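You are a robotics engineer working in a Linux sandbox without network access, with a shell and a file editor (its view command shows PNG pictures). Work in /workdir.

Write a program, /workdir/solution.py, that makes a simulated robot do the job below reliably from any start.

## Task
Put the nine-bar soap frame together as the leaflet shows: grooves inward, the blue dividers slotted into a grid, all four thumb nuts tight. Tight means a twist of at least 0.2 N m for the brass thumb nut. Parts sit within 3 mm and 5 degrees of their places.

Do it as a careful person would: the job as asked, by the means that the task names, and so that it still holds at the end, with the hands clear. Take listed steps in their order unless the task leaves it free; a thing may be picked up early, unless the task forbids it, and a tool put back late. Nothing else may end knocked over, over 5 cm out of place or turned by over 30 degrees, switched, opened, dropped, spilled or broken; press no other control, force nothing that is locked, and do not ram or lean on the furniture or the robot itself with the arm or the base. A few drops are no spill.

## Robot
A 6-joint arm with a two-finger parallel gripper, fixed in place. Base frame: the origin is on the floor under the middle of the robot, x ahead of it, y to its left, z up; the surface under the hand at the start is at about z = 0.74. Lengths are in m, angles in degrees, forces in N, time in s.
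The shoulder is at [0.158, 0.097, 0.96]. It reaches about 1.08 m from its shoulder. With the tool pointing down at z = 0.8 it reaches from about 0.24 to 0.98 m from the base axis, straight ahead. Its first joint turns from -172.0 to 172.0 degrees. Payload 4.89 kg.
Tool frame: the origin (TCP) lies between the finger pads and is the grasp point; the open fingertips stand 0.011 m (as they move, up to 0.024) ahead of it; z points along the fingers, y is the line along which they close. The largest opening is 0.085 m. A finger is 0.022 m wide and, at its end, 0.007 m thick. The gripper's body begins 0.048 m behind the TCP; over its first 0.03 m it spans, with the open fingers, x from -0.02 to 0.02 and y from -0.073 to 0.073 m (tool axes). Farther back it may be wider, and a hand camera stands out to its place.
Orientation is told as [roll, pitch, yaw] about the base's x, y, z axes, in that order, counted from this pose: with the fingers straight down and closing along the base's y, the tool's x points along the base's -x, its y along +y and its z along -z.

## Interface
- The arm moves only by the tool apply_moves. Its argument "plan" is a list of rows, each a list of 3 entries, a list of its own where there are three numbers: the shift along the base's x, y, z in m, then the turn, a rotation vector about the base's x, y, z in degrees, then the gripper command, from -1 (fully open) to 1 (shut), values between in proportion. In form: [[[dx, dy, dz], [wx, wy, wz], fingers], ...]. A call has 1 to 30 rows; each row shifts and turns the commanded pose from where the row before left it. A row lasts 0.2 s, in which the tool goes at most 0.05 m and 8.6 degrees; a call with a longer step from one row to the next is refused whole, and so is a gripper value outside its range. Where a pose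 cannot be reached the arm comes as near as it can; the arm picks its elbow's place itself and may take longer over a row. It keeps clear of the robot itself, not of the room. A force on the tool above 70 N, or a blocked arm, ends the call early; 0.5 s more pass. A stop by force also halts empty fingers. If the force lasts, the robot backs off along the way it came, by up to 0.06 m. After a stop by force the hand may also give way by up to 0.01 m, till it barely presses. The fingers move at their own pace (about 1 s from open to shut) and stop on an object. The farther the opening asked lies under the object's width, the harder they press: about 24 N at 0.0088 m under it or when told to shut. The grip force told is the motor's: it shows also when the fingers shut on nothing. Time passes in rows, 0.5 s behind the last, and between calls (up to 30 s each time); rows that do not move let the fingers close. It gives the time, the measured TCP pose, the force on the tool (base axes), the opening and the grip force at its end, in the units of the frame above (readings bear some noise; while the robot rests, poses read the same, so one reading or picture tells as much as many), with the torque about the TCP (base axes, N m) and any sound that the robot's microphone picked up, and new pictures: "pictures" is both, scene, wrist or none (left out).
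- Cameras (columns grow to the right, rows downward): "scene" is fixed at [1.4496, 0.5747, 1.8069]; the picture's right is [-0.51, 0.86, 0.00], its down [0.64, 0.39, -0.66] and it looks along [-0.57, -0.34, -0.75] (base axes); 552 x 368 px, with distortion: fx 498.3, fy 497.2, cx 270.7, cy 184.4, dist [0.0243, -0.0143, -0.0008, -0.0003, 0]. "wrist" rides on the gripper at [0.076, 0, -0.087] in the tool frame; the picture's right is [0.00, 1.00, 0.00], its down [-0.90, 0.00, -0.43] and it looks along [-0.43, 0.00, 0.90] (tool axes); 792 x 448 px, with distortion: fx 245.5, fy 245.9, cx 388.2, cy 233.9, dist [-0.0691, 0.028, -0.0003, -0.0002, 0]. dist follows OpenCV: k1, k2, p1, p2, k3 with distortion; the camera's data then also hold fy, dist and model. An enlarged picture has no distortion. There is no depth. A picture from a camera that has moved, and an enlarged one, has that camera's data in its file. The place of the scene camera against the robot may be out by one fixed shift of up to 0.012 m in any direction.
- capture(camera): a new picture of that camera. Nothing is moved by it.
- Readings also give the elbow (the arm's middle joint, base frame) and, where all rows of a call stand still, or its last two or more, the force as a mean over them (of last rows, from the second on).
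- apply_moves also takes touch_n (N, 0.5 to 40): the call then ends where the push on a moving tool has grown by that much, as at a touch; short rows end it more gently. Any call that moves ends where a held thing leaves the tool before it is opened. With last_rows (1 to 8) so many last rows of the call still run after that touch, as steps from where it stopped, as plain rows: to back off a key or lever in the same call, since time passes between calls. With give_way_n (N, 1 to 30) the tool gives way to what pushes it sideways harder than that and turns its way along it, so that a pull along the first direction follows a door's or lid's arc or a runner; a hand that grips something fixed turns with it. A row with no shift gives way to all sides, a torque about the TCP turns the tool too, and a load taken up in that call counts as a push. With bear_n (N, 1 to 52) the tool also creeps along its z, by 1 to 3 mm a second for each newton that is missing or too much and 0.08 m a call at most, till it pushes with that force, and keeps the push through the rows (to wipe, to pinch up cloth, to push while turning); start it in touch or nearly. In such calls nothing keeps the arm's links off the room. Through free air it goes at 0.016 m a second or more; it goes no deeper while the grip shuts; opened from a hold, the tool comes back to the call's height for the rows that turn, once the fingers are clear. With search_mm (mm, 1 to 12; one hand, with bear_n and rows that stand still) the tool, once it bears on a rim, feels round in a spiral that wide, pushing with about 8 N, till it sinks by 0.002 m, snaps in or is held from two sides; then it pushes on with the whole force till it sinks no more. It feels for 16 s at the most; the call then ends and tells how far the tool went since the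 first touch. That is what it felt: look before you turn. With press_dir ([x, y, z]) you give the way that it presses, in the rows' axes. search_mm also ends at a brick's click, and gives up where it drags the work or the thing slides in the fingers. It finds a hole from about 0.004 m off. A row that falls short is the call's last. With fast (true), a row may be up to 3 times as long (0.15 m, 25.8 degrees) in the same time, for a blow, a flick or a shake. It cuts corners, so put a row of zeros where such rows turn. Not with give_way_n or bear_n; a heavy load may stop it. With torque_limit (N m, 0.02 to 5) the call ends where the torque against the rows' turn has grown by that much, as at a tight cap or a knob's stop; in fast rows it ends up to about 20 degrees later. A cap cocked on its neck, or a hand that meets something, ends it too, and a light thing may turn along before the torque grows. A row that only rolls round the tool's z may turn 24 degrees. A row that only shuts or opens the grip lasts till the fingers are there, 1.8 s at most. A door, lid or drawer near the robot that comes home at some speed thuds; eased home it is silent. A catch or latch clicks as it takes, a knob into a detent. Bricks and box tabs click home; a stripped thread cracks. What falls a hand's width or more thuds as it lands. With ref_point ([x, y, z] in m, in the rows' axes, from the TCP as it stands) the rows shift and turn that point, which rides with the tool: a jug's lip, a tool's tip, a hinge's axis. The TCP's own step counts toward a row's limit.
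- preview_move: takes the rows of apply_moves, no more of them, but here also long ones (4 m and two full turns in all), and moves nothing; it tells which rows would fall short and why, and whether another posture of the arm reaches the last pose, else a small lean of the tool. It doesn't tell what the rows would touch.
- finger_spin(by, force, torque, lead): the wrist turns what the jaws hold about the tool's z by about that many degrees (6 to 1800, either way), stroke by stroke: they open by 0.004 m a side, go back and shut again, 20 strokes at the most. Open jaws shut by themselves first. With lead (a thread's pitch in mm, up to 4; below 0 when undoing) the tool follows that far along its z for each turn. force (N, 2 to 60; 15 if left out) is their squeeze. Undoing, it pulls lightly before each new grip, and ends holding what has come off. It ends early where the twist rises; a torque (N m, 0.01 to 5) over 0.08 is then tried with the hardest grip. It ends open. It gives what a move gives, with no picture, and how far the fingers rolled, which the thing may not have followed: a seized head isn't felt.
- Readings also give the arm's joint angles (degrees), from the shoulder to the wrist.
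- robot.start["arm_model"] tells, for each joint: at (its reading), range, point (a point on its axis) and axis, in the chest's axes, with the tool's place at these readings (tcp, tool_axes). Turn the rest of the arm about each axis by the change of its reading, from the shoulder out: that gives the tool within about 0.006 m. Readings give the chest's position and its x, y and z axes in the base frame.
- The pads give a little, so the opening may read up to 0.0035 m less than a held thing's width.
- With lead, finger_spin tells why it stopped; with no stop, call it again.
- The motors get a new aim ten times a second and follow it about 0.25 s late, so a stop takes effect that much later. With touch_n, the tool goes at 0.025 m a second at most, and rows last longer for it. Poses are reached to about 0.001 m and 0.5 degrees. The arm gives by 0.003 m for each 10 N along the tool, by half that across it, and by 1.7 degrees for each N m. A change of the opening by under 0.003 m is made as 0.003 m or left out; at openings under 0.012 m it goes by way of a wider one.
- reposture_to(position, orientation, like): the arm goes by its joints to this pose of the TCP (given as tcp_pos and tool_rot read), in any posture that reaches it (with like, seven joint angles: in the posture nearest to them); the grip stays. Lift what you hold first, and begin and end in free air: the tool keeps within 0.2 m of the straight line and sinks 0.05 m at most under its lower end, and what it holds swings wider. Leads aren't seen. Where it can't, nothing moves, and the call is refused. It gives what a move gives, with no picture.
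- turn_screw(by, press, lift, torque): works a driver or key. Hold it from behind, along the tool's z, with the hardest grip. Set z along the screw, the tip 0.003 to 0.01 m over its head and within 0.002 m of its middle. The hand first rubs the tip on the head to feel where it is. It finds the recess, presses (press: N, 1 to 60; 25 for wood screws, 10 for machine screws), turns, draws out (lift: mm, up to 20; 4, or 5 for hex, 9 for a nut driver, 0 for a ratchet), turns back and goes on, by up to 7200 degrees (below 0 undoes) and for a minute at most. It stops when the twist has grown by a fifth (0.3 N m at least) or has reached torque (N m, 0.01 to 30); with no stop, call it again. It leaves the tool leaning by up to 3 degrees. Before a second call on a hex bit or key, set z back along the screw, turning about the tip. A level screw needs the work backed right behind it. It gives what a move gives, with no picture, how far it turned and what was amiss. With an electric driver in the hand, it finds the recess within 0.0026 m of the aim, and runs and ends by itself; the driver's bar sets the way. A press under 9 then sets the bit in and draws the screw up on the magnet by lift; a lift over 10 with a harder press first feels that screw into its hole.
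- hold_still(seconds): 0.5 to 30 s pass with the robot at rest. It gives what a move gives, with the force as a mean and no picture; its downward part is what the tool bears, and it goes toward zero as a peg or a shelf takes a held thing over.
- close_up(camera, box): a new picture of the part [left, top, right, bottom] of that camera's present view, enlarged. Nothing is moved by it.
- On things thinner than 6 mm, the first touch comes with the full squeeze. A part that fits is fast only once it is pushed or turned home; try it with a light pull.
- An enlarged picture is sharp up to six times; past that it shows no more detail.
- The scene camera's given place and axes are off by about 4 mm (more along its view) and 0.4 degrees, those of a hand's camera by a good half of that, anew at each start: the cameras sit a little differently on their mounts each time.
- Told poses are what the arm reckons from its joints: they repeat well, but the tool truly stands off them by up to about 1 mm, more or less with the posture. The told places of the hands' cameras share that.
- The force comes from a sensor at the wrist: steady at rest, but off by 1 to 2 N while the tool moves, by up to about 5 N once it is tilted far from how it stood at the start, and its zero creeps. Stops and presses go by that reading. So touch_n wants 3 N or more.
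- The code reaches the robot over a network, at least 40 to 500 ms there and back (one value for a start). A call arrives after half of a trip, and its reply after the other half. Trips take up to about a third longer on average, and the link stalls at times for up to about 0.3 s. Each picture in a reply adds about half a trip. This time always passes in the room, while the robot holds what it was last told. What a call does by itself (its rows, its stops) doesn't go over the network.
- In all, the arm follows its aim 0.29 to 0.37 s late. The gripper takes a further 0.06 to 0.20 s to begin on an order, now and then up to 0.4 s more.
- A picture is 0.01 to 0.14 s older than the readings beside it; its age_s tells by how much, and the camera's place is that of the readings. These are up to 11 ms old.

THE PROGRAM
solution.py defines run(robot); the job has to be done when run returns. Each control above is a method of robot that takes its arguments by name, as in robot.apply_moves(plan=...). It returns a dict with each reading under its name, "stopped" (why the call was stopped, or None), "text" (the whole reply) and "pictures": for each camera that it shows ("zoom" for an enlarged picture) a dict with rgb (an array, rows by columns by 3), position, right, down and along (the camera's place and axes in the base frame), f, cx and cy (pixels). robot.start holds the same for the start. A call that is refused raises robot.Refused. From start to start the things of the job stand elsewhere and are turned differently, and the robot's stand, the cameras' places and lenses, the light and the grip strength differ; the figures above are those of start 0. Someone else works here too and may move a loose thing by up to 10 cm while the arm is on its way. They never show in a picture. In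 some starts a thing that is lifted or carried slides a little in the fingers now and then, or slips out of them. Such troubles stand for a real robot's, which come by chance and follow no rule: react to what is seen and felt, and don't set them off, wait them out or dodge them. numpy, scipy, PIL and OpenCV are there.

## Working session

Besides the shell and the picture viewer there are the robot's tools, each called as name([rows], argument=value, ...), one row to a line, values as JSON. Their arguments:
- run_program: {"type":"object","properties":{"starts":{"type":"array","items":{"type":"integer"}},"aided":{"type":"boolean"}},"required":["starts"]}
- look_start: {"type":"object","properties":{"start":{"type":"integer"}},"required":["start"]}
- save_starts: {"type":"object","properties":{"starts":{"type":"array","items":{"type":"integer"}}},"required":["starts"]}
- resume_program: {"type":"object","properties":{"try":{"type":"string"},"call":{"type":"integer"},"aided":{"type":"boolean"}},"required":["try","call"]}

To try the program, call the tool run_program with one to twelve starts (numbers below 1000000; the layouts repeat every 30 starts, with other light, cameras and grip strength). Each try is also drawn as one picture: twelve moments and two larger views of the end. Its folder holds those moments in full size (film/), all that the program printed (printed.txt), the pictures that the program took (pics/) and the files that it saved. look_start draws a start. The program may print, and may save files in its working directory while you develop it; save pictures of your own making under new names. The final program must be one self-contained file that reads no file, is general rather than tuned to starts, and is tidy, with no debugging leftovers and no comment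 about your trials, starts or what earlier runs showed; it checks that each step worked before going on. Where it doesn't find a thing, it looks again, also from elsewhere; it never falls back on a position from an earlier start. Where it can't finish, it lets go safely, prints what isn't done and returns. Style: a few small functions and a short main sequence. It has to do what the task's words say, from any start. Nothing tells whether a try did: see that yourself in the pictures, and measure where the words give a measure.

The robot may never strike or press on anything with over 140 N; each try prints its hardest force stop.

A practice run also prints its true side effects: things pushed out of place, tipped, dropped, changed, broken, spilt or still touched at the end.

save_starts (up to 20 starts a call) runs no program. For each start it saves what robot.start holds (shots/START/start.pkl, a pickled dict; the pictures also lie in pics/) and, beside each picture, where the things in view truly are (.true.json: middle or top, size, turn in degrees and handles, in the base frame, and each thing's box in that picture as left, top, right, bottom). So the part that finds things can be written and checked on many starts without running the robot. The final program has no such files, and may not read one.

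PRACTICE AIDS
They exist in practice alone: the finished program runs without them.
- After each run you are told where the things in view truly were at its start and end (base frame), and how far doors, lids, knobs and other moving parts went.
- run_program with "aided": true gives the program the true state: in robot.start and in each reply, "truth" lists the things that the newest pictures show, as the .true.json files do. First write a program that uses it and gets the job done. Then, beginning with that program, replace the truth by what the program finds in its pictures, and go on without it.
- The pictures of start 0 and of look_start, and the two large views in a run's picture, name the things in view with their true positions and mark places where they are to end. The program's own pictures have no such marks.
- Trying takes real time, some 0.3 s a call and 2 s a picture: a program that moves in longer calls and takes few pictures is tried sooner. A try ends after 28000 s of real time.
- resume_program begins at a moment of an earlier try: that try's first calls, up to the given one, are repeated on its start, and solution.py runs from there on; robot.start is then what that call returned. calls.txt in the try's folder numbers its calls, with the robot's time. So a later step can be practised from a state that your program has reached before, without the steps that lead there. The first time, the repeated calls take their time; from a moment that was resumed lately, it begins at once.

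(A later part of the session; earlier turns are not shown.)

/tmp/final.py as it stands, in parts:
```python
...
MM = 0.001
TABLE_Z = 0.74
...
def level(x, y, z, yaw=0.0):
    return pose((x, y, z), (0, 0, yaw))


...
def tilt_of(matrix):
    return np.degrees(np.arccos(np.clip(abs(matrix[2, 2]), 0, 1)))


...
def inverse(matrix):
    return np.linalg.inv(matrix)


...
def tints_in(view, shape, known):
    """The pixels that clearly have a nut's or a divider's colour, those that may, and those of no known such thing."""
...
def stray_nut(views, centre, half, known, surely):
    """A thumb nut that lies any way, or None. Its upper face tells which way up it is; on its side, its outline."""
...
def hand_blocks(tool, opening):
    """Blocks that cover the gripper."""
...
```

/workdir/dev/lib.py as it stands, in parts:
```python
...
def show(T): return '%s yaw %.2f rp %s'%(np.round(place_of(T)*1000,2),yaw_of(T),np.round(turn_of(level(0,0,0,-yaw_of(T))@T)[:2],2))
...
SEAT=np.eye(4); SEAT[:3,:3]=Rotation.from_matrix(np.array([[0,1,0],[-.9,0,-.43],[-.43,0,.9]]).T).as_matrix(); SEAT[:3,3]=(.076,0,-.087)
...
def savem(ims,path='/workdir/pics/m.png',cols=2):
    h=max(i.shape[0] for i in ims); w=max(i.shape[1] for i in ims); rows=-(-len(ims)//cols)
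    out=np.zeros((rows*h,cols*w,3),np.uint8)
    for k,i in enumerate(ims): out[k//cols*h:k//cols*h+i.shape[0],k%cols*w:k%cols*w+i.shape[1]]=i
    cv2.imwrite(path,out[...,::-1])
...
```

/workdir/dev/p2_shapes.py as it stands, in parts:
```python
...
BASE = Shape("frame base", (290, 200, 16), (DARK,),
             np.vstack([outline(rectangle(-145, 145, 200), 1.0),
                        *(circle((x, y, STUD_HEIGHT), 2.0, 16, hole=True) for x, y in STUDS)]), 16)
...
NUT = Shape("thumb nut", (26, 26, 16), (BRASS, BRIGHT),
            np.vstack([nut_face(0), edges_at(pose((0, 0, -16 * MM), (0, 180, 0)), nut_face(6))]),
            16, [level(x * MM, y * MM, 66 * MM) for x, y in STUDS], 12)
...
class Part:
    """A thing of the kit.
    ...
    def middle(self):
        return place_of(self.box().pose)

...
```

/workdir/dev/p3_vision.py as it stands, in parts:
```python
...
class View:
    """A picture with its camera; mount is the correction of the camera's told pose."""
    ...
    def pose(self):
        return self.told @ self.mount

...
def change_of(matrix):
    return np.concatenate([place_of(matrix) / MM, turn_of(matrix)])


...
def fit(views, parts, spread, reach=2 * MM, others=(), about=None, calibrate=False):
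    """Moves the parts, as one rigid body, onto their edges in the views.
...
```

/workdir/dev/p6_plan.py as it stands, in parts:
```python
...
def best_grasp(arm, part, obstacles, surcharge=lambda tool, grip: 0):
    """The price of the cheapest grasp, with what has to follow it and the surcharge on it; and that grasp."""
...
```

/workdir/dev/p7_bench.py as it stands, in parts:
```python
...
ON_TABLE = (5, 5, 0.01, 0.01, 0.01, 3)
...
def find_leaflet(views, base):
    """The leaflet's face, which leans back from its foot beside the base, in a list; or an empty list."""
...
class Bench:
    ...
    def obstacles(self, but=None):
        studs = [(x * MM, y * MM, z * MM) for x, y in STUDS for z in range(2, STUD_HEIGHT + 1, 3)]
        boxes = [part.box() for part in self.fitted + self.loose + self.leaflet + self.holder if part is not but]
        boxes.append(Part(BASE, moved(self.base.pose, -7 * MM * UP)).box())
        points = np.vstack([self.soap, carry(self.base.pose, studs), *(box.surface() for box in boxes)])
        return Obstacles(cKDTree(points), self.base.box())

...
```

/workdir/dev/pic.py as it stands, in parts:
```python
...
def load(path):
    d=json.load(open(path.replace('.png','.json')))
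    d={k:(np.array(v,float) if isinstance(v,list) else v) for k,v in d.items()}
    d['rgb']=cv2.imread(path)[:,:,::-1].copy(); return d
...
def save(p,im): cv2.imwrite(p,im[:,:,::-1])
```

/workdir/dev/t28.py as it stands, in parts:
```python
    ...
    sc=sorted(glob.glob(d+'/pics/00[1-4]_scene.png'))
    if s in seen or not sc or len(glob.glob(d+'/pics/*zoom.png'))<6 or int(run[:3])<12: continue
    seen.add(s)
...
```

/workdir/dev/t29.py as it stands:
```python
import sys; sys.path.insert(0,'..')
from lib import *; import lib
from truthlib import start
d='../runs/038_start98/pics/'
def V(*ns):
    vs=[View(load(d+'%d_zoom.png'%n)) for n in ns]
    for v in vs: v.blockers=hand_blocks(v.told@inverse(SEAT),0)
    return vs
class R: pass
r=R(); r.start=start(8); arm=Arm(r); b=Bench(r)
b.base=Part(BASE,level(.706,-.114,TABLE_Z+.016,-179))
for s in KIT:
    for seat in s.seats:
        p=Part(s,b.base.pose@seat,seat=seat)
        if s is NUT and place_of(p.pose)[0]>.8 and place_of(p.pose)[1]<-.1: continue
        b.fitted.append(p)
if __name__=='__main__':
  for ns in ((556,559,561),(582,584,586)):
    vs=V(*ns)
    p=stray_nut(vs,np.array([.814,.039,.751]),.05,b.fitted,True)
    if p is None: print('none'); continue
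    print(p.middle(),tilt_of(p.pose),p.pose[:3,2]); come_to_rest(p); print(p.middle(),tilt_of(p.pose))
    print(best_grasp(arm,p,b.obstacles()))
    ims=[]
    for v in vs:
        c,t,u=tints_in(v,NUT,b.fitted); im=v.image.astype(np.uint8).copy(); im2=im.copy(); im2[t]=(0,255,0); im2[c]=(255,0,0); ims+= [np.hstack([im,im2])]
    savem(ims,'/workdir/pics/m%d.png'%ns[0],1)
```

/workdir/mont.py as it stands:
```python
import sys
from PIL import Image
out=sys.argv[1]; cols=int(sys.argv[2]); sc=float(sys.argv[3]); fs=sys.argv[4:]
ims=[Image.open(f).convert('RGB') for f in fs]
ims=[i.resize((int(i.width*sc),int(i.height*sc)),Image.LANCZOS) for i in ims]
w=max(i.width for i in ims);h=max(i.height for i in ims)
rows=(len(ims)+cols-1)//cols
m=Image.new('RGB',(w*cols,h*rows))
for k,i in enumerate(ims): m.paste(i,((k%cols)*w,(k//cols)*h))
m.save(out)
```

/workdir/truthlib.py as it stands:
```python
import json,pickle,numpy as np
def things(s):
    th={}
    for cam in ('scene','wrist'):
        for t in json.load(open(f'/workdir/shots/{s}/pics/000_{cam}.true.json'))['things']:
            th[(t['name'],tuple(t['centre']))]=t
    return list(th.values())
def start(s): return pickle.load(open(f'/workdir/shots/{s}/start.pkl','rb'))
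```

View /workdir/pics/m556.png

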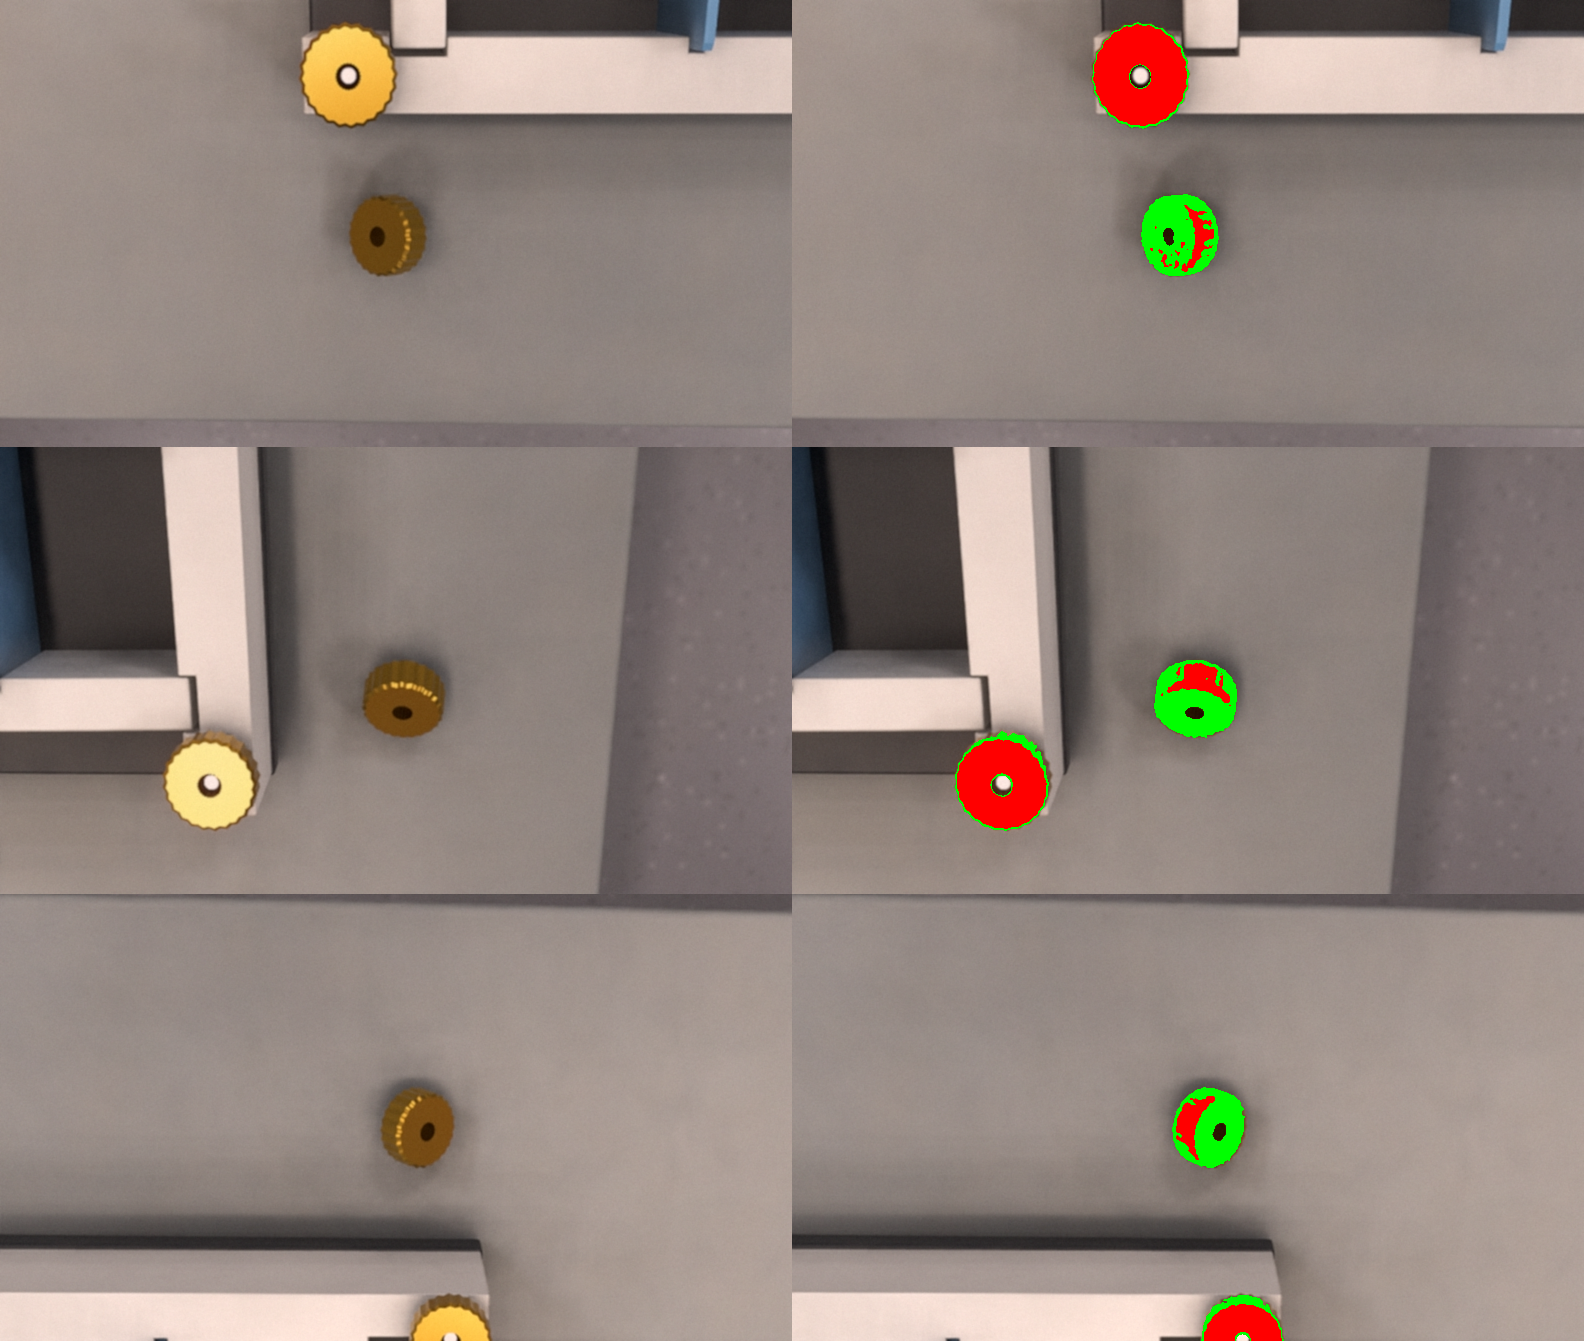

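```bash
cd /workdir/dev; cat > t31.py <<'E'
from t29 import *
np.set_printoptions(precision=4)
fs=sorted(glob.glob(d+'*zoom.png'))[:6]; print([f[-12:] for f in fs])
vs=V(*[int(f[-12:-9]) for f in fs]) if 0 else [View(load(f)) for f in fs]
for v in vs: v.blockers=hand_blocks(v.told@inverse(SEAT),.03)
base=Part(BASE,level(.707,-.115,TABLE_Z+.016,-180))
for reach in (8*MM,2*MM): print(fit(vs,[base],ON_TABLE,reach,calibrate=True))
mount=vs[0].mount; print(show(base.pose),change_of(mount)); np.save('mount98.npy',mount)
for ns in ((556,559,561),(582,584,586)):
    vs=V(*ns)
    for v in vs: v.mount=mount
    p=stray_nut(vs,np.array([.814,.039,.751]),.05,b.fitted,True)
    if p: print(p.middle(),tilt_of(p.pose),p.pose[:3,2],best_grasp(arm,p,b.obstacles())[0])
E
python3 t31.py; sed -n 1,75p p3_vision.py; ls ../runs | tr '\n' ' ' | cut -c1-2500; cat drops.py | head -40
```

```text
['005_zoom.png', '007_zoom.png', '010_zoom.png', '013_zoom.png', '015_zoom.png', '018_zoom.png']
[0.9491 0.7027]
[0.9491 0.7027]
[ 706.46 -114.    756.  ] yaw -179.76 rp [-0.   -0.01] [-1.3299 -1.0149 -2.6454 -0.3539 -0.0496 -0.0113]
outline 20 [  9.7857   0.1818  13.7636 137.4999 -79.3687 -49.891 ]
stray nut [0.6057 0.5519]
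stray nut [0.5102 1.    ]
[0.8236 0.0307 0.7512] 37.36441716889743 [ 0.6005 -0.0879  0.7948] inf
# ---------------------------------------------------------------- fitting edges to pictures

class View:
    """A picture with its camera; mount is the correction of the camera's told pose."""

    def __init__(self, picture, mount=None, blockers=()):
        self.image = np.asarray(picture["rgb"], np.float32)
        self.told = np.eye(4)
        self.told[:3, :3] = Rotation.from_matrix(
            np.column_stack([picture[axis] for axis in ("right", "down", "along")])).as_matrix()
        self.told[:3, 3] = picture["position"]
        self.mount = np.eye(4) if mount is None else mount
        self.focal = np.array([picture["f"], picture.get("fy", picture["f"])])
        self.centre = np.array([picture["cx"], picture["cy"]]) - 0.5
        self.lens = picture.get("dist", np.zeros(5))
        self.blockers = list(blockers)

    @property
    def pose(self):
        return self.told @ self.mount

    def pixels(self, points):
        local = carry(inverse(self.pose), points)
        depth = np.maximum(local[..., 2], 1e-3)
        x, y = np.clip(local[..., 0] / depth, -3, 3), np.clip(local[..., 1] / depth, -3, 3)
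        k1, k2, p1, p2, k3 = self.lens
        r2 = x * x + y * y
        inner = np.minimum(r2, 3.5)
        gain = 1 + inner * (k1 + inner * (k2 + inner * k3))
        bent = np.stack([x * gain + 2 * p1 * x * y + p2 * (r2 + 2 * x * x),
                         y * gain + 2 * p2 * x * y + p1 * (r2 + 2 * y * y)], axis=-1)
        return self.centre + self.focal * bent

    def shows(self, points, others=()):
        pixels = self.pixels(points)
        shown = np.all((pixels > 3) & (pixels < np.array(self.image.shape[1::-1]) - 4), axis=-1)
        for box in [*self.blockers, *others]:
            shown &= ~box.hides(place_of(self.pose), points)
        return shown


def seen_edges(view, part, others):
    """The edge samples of the part's upper faces in view: points in its frame, pixels, and pixels per m outward."""
    edges = part.shape.edges[part.shape.edges[:, 9:12] @ part.pose[2, :3] > TURNED_UP]
    points, along, outward, face, rounding = np.split(edges, [3, 6, 9, 12], axis=1)
    ray = unit(carry(inverse(part.pose), place_of(view.pose)) - points)
    across = unit(np.cross(along, ray))
    flank = dot(ray, outward) > 0
    points = points - rounding * (outward + face) + rounding * np.where(flank[:, None], unit(outward + face), across)
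    placed = carry(part.pose, points)
    keep = view.shows(placed, others) & (dot(ray, face) > 0.15) & ~(flank & (rounding[:, 0] > 0.9 * MM))
    pixels = view.pixels(placed)
    tangent = unit(view.pixels(carry(part.pose, points + 0.1 * MM * along)) - pixels)
    step = (view.pixels(carry(part.pose, points + 0.1 * MM * across)) - pixels) / (0.1 * MM)
    step -= dot(step, tangent)[:, None] * tangent
    return points[keep], pixels[keep], step[keep]


def edge_profiles(view, colour, pixels, normals, offsets):
    """How steeply the colour falls at these offsets, in pixels, across each edge sample."""
    grey = view.image @ np.float32(colour)
    line = pixels[:, None] + offsets[:, None] * normals[:, None]
    aside = normals[:, None, ::-1] * (1, -1)
    values = np.mean([map_coordinates(grey, (line + k * aside).T[::-1], order=1, mode="nearest").T
                      for k in (-1, 0, 1)], axis=0)
    return -2 * gaussian_filter1d(values, 1.6, axis=1, order=1, mode="nearest")


def find_edges(view, part, others, reach):
    """Where the picture has the part's edges, searched within reach (m) of where they should be."""
    points, pixels, step = seen_edges(view, part, others)
    if len(points) == 0:
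        return points, pixels, step, np.zeros(0)
    normals, span = unit(step), np.maximum(np.linalg.norm(step, axis=1) * reach, 1.5)[:, None]
    offsets = np.arange(-np.ceil(span.max()) - 1, np.ceil(span.max()) + 1.1, 0.5)
002_start1 004_start3 005_start0 006_start0 007_start0 008_start0 008_start1 008_start2 008_start3 008_start4 008_start5 008_start6 008_start7 008_start8 008_start9 009_start19 010_start19 011_start19 012_start19 013_start19 014_start19 015_start19 016_start19 017_start19 018_start19 019_start19 020_start0 020_start16 020_start2 020_start3 021_start16 022_start0 023_start0 023_start1 023_start10 023_start12 023_start16 023_start18 023_start2 023_start27 023_start3 023_start6 023_start7 023_start9 024_start0 024_start1 024_start12 024_start16 024_start18 024_start19 024_start2 024_start25 024_start27 024_start3 024_start6 024_start9 025_start0 025_start1 025_start11 025_start12 025_start17 025_start2 025_start3 025_start4 025_start5 025_start6 025_start8 025_start9 026_start0 026_start1 026_start10 026_start11 026_start16 026_start17 026_start18 026_start2 026_start25 026_start3 026_start4 026_start7 027_start0 027_start12 027_start13 027_start14 027_start19 027_start20 027_start21 027_start28 027_start4 027_start5 027_start6 027_start7 028_start21 028_start6 029_start43 029_start44 029_start45 029_start48 029_start50 029_start52 029_start53 029_start54 029_start55 029_start56 029_start57 029_start59 031_start60 031_start61 031_start62 031_start63 031_start64 031_start65 031_start66 031_start67 031_start68 031_start69 031_start70 031_start71 033_start65 033_start66 033_start67 033_start71 034_start66 034_start72 034_start73 034_start74 034_start75 034_start76 034_start77 034_start78 034_start79 034_start80 034_start81 034_start82 036_start77 036_start83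 036_start84 036_start85 036_start86 036_start87 036_start88 036_start89 036_start90 036_start91 036_start92 036_start93 037_start72 037_start84 038_start100 038_start101 038_start102 038_start103 038_start104 038_start105 038_start94 038_start95 038_start96 038_start97 038_start98 038_start99 
from lib import *
import pickle
HOLDER=Shape('divider holder',(140,132,24),(),None,24)
def holder_parts(T): return [Part(s,level(*T[:2,3],TABLE_Z,yaw_of(T))@pose((a*MM,0,s.rest*MM))) for s,a in ((HOLDER_FLOOR,0),(HOLDER_RAIL,-56),(HOLDER_RAIL,56))]
SH={s.name:s for s in (*KIT,BASE,LEAFLET,HOLDER)}
def unpack(d):
    v=View.__new__(View); v.image=d['image'].astype(np.float32); v.told=d['told']; v.mount=d['mount']; v.focal=d['focal']; v.centre=d['centre']; v.lens=np.zeros(5); v.blockers=[Box(*b) for b in d['blockers']]; return v
def mk(ps): return [Part(SH[n],p,seat=None if s is None else SH[n].seats[s]) for n,p,s in ps]
def drop(key,run='024'):
    s,k=key.split(':'); d=pickle.load(open(f'/workdir/runs/{run}_start{s}/drop{k}.pkl','rb'))
    for n in ('wide','near','close'): d[n]=[unpack(x) for x in d[n]]
    for n in ('frame','loose','leaflet','holder'): d[n]=mk(d[n])
    d['holder']=holder_parts(d['holder'][0].pose) if d['holder'] else []
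    d['shape']=SH[d['shape']]; d['key']=key; return d
def keys(run='024'): return sorted((re.sub(r'.*start(\d+)/drop(\d+).pkl',r'\1:\2',f) for f in glob.glob(f'/workdir/runs/{run}_start*/drop*.pkl')),key=lambda k:[int(x) for x in k.split(':')])
def label(im,t):
    im=np.ascontiguousarray(im.astype(np.uint8)); cv2.putText(im,t,(3,16),0,.55,(255,0,0),2); return im
def fitin(im,w,h):
    s=min(w/im.shape[1],h/im.shape[0]); return cv2.resize(im,None,fx=s,fy=s,interpolation=cv2.INTER_AREA)
if __name__=='__main__':
    ims={True:[],False:[]}
    for k in keys():
        d=drop(k); v=(d['close'] or d['wide'])[len(d['close'] or d['wide'])//2]
        ims[d['shape'] is NUT].append(label(fitin(v.image,330,250) if d['shape'] is not NUT else fitin(v.image,260,160),k))
    savem(ims[False],'/workdir/pics/m1.png',5); savem(ims[True],'/workdir/pics/m2.png',6)
```

```bash
cd /workdir/dev; grep -l "stray_part\|stray_nut\|tints_in" t*.py; for f in $(grep -l "stray_part\|stray_nut\|tints_in" t1*.py t2[0-8].py); do echo "== $f"; cat $f | cut -c1-260; done | head -120; cd ../runs/038_start98/pics; python3 ../../../mont.py /workdir/pics/m.png 4 0.5 588_zoom.png 590_zoom.png 592_zoom.png 594_zoom.png 597_zoom.png 599_zoom.png 601_zoom.png 603_zoom.png 617_zoom.png 619_zoom.png 621_zoom.png 623_zoom.png
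```

```text
t11.py
t13.py
t15.py
t16.py
t29.py
t30.py
t31.py
== t11.py
from drops import *
import time, lib, sys
from multiprocessing import Pool
def job(k):
    d=drop(k); shape=d['shape']; t=time.process_time(); out=[]
    lib.note=lambda *a: out.append(' '.join(map(str,a)))
    known=d['frame'][1:]+d['loose']+d['leaflet']
    tr=[t for t in d['truth'].values() if shape.name in t['name']]
    if not d['new'] or len(d['close'])<3: return k+' no close',None
    c=np.array(d['new'][0]['centre'])
    # earlier strays of this run count as known
    for t_ in tr:
        if np.linalg.norm(t_['centre']-c)>.004 and shape is NUT: known.append(Part(NUT,pose(np.add(t_['centre'],(0,0,.008)))))
    s=''
    if shape is NUT:
        g=brass_spot(d['wide'],d['at'],.4,known); s='wide %s'%(g is not None and np.round((g-c)/MM))
    p=stray_part(d['close'],shape,c+(.005,-.005,0),.05,known)
    if not p: return '%s NONE %s'%(k,out),None
    e0=np.round((p.middle()-c)/MM,1); come_to_rest(p)
    return '%s %s %.0fs %s err %s>%s tilt %.0f/%d %s'%(k,shape.name,time.process_time()-t,s,e0,np.round((p.middle()-c)/MM,1),np.degrees(np.arccos(np.clip(p.pose[2,2],-1,1))),d['new'][0]['tilt'],' | '.join(out)),label(fitin(overlay(d['close'][1],[p],[k_.box() f
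if __name__=='__main__':
    ks=sys.argv[2:] or [k for k in keys() if (drop(k)['shape'] is NUT)==(sys.argv[1]=='nut') and k!='6:3']
    ims=[]
    for o,im in Pool(2).imap(job,ks):
        print(o,flush=True)
        if im is not None: ims.append(im)
    savem(ims,cols=5)
== t13.py
# caches what the finder makes of each injected drop
from drops import *
import lib
from multiprocessing import Pool
def job(k):
    d=drop(k); shape=d['shape']; lib.note=lambda *a:0
    known=d['frame'][1:]+d['loose']+d['leaflet']
    if not d['new'] or len(d['close'])<3: return k,None
    c=np.array(d['new'][0]['centre'])
    for t_ in [t for t in d['truth'].values() if shape.name in t['name']]:
        if np.linalg.norm(t_['centre']-c)>.004 and shape is NUT: known.append(Part(NUT,pose(np.add(t_['centre'],(0,0,.008)))))
    p=stray_part(d['close'],shape,c+(.005,-.005,0),.05,known)
    if p: come_to_rest(p)
    return k,p and p.pose
if __name__=='__main__':
    pickle.dump(dict(Pool(2).map(job,keys())),open('found024.pkl','wb'))
== t15.py
from drops import *
import time, lib, sys
from multiprocessing import Pool
def job(k):
    d=drop(k); shape=d['shape']; t=time.process_time(); out=[]
    lib.note=lambda *a: out.append(' '.join(map(str,a))[:44].split('(')[0].split('[ ')[0] if 'nut' not in a[0] else str(a[1]))
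    known=d['frame'][1:]+d['loose']+d['leaflet']
    tr=[t for t in d['truth'].values() if shape.name in t['name']]
    if not d['new'] or len(d['close'])<3: return k+' no close',None
    c=np.array(d['new'][0]['centre'])
    for t_ in tr:
        if np.linalg.norm(t_['centre']-c)>.004 and shape is NUT: known.append(Part(NUT,pose(np.add(t_['centre'],(0,0,.008)))))
    g=stray_part(d['wide'],shape,d['at'],.4,known); s='wide %s'%(g is not None and np.round((g.middle()-c)/MM))
    p=stray_part(d['close'],shape,c+(.005,-.005,0),.05,known)
    if not p: return '%s NONE %s %s'%(k,s,out),None
    e0=np.round((p.middle()-c)/MM,1); come_to_rest(p)
    return '%s %s %.0fs %s err %s>%s tilt %.0f/%d %s'%(k,shape.name[:5],time.process_time()-t,s,e0,np.round((p.middle()-c)/MM,1),np.degrees(np.arccos(np.clip(p.pose[2,2],-1,1))),d['new'][0]['tilt'],' | '.join(out)),label(fitin(overlay(d['close'][1],[p],[k_.box
if __name__=='__main__':
    ks=sys.argv[2:] or [k for k in keys() if drop(k)['shape'] in ((NUT,) if sys.argv[1]=='nut' else DIVIDERS) and k!='6:3']
    ims=[]
    for o,im in Pool(2).imap(job,ks):
        print(o,flush=True)
        if im is not None: ims.append(im)
    savem(ims,cols=5)
== t16.py
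# dropped dividers of run 027: every stray search up to the first drag
from lib import *
import sys,time,lib,pickle; sys.path.insert(0,'..'); from truthlib import things
from drops import label,fitin
from multiprocessing import Pool
SH={'long':LONG_DIVIDER,'short':SHORT_DIVIDER}
def nums(s): return [float(x) for x in re.findall(r'-?\d+\.?\d*',s)]
def cases(k):
    run=f'027_start{k}'; L=open(f'../runs/{run}/log.txt').read().split('\n'); out=[]
    hold=[Part(SH[t['name'].split()[0]],level(*t['centre'][:2],.812,t['yaw'])) for t in things(k) if 'strip' in t['name']]
    x=nums([l for l in L if 'calibrated' in l][-1].split('calibrated')[1]); base=level(*np.array(x[1:4])*MM,x[4])
    x=nums([l for l in L if '] leaflet' in l][0].split('leaflet')[1]); leaf=Part(LEAFLET,level(*np.array(x[1:4])*MM,x[4])@pose((0,-.0965,0))@pose(turn=(LEAFLET_SLOPE,0,0))@pose((0,LEAFLET.size[1]*MM/2,0)))
    fitted=[Part(s,base@seat) for s in WALLS for seat in s.seats]; last=(np.array([.58,-.007,.78]),0); armed=0; appr=None
    for l in L:
        if not l.startswith('['): continue
        n=int(l[1:l.index(']')])
        if 'approach' in l and 'divider' in l: appr=np.array(nums(l.split(' [')[1])[:3])*MM
        if ' closed ' in l and appr is not None: hold=[p for p in hold if np.linalg.norm(place_of(p.pose)-appr)>.006]
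        m=re.search(r'TRUE new (long|short) divider strip (\[.*?\]) (\S+) tilt (\d+)',l)
        if m:
            c=np.array(eval(m[2]))
            if abs(c[2]-.788)<.001 and m[4]=='0': fitted.append(Part(SH[m[1]],level(*c[:2],.82,yaw_of(base)+90*(m[1]=='short'))))
            elif not (m[4]=='0' and abs(c[2]-.78)<.001) or True: last=(c,int(m[4]))
        if 'INJECTED' in l: armed=2
        m=re.search(r'stray (long|short) divider',l)
        if m and armed:
            armed-=1; out.append((run,n,m[1],last,list(fitted)+list(hold)+[leaf]))
    return out
def job(c):
    run,n,sh,last,known=cs[c]; shape=SH[sh]; views=trueviews(run,[n-4,n-2,n]); out=[]; t=time.process_time()
    lib.note=lambda *a: out.append(' '.join(map(str,a)).split('(')[0].split('[')[0])
    if len(views)<3: return f'{run}:{n} views',None,None
    p=stray_part(views,shape,place_of(views[1].tool),.4,known)
    v=views[1]; cl,_,un=tints_in(v,shape,known); im=v.image.astype(np.uint8).copy(); im[cl&un]=(0,0,255); im[cl&~un]=(0,255,255)
    if p:
        for q in v.pixels(p.corners(0,(0,-64))): cv2.circle(im,tuple(np.int32(q)),4,(255,0,0),-1)
    return '%s:%d %s %.0fs true %s -> %s %s'%(run[9:],n,sh,time.process_time()-t,last,p and (np.round((p.middle()-last[0])/MM),round(np.degrees(np.arccos(p.pose[2,2])))),'| '.join(out)),label(fitin(im,400,260),f'{run[9:]}:{n}'),p and (int(run[9:]),n,sh,p.pose,
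if __name__=='__main__':
    cs=[c for k in (0,5,6,12,13,14,19,21) for c in cases(k)]; ims=[]
    res=[]
    for o,im,r in Pool(2).imap(job,[int(a) for a in sys.argv[1:]] or range(len(cs))):
        print(o,flush=True)
        if im is not None: ims.append(im)
        if r: res.append(r)
    pickle.dump(res,open('found027.pkl','wb'))
    savem(ims,cols=5)
```

View /workdir/pics/m.png

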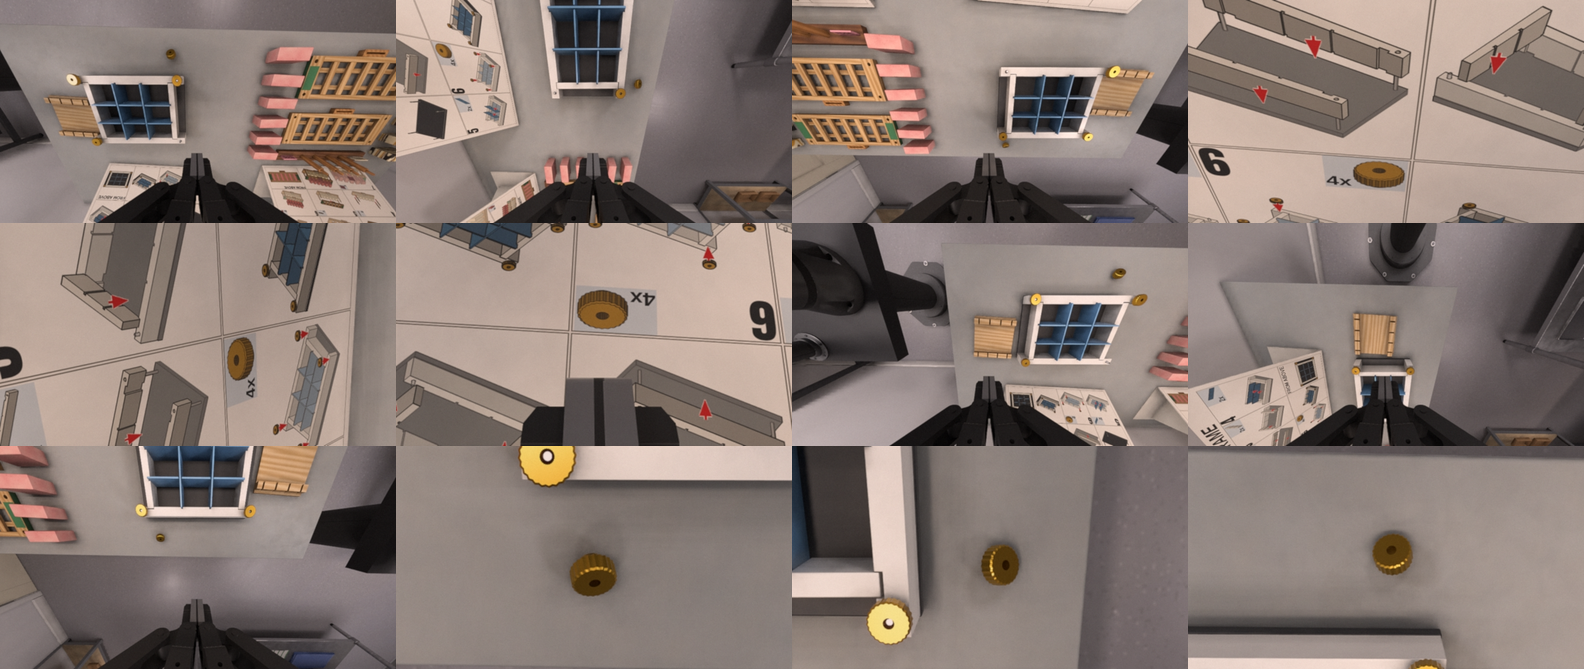

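```bash
cd /workdir/dev; cat > t32.py <<'E'
from t29 import *
np.set_printoptions(precision=3)
mount=np.load('mount98.npy')
fs=sorted(glob.glob(d+'*zoom.png'))[:3]
vs=[View(load(f),mount) for f in fs]
for v in vs: v.blockers=hand_blocks(v.told@inverse(SEAT),.03)
leaf=find_leaflet(vs,Part(BASE,level(.7065,-.114,TABLE_Z+.016,-179.76)))
ims=[]
for n in (588,590,592,594,597,599):
    v=V(n)[0]; v.mount=mount
    c,t,u=tints_in(v,NUT,b.fitted+leaf); im=v.image.astype(np.uint8).copy(); im[~u]//=2; im[c&u]=(255,0,0); ims.append(im)
savem(ims,cols=2)
E
python3 t32.py
```

```text
leaflet [(0.51, '[ 685.03 -640.39  740.  ] yaw 177.24 rp [0. 0.]'), (0.32, '[678.87 110.3  740.  ] yaw 12.24 rp [0. 0.]')]
```

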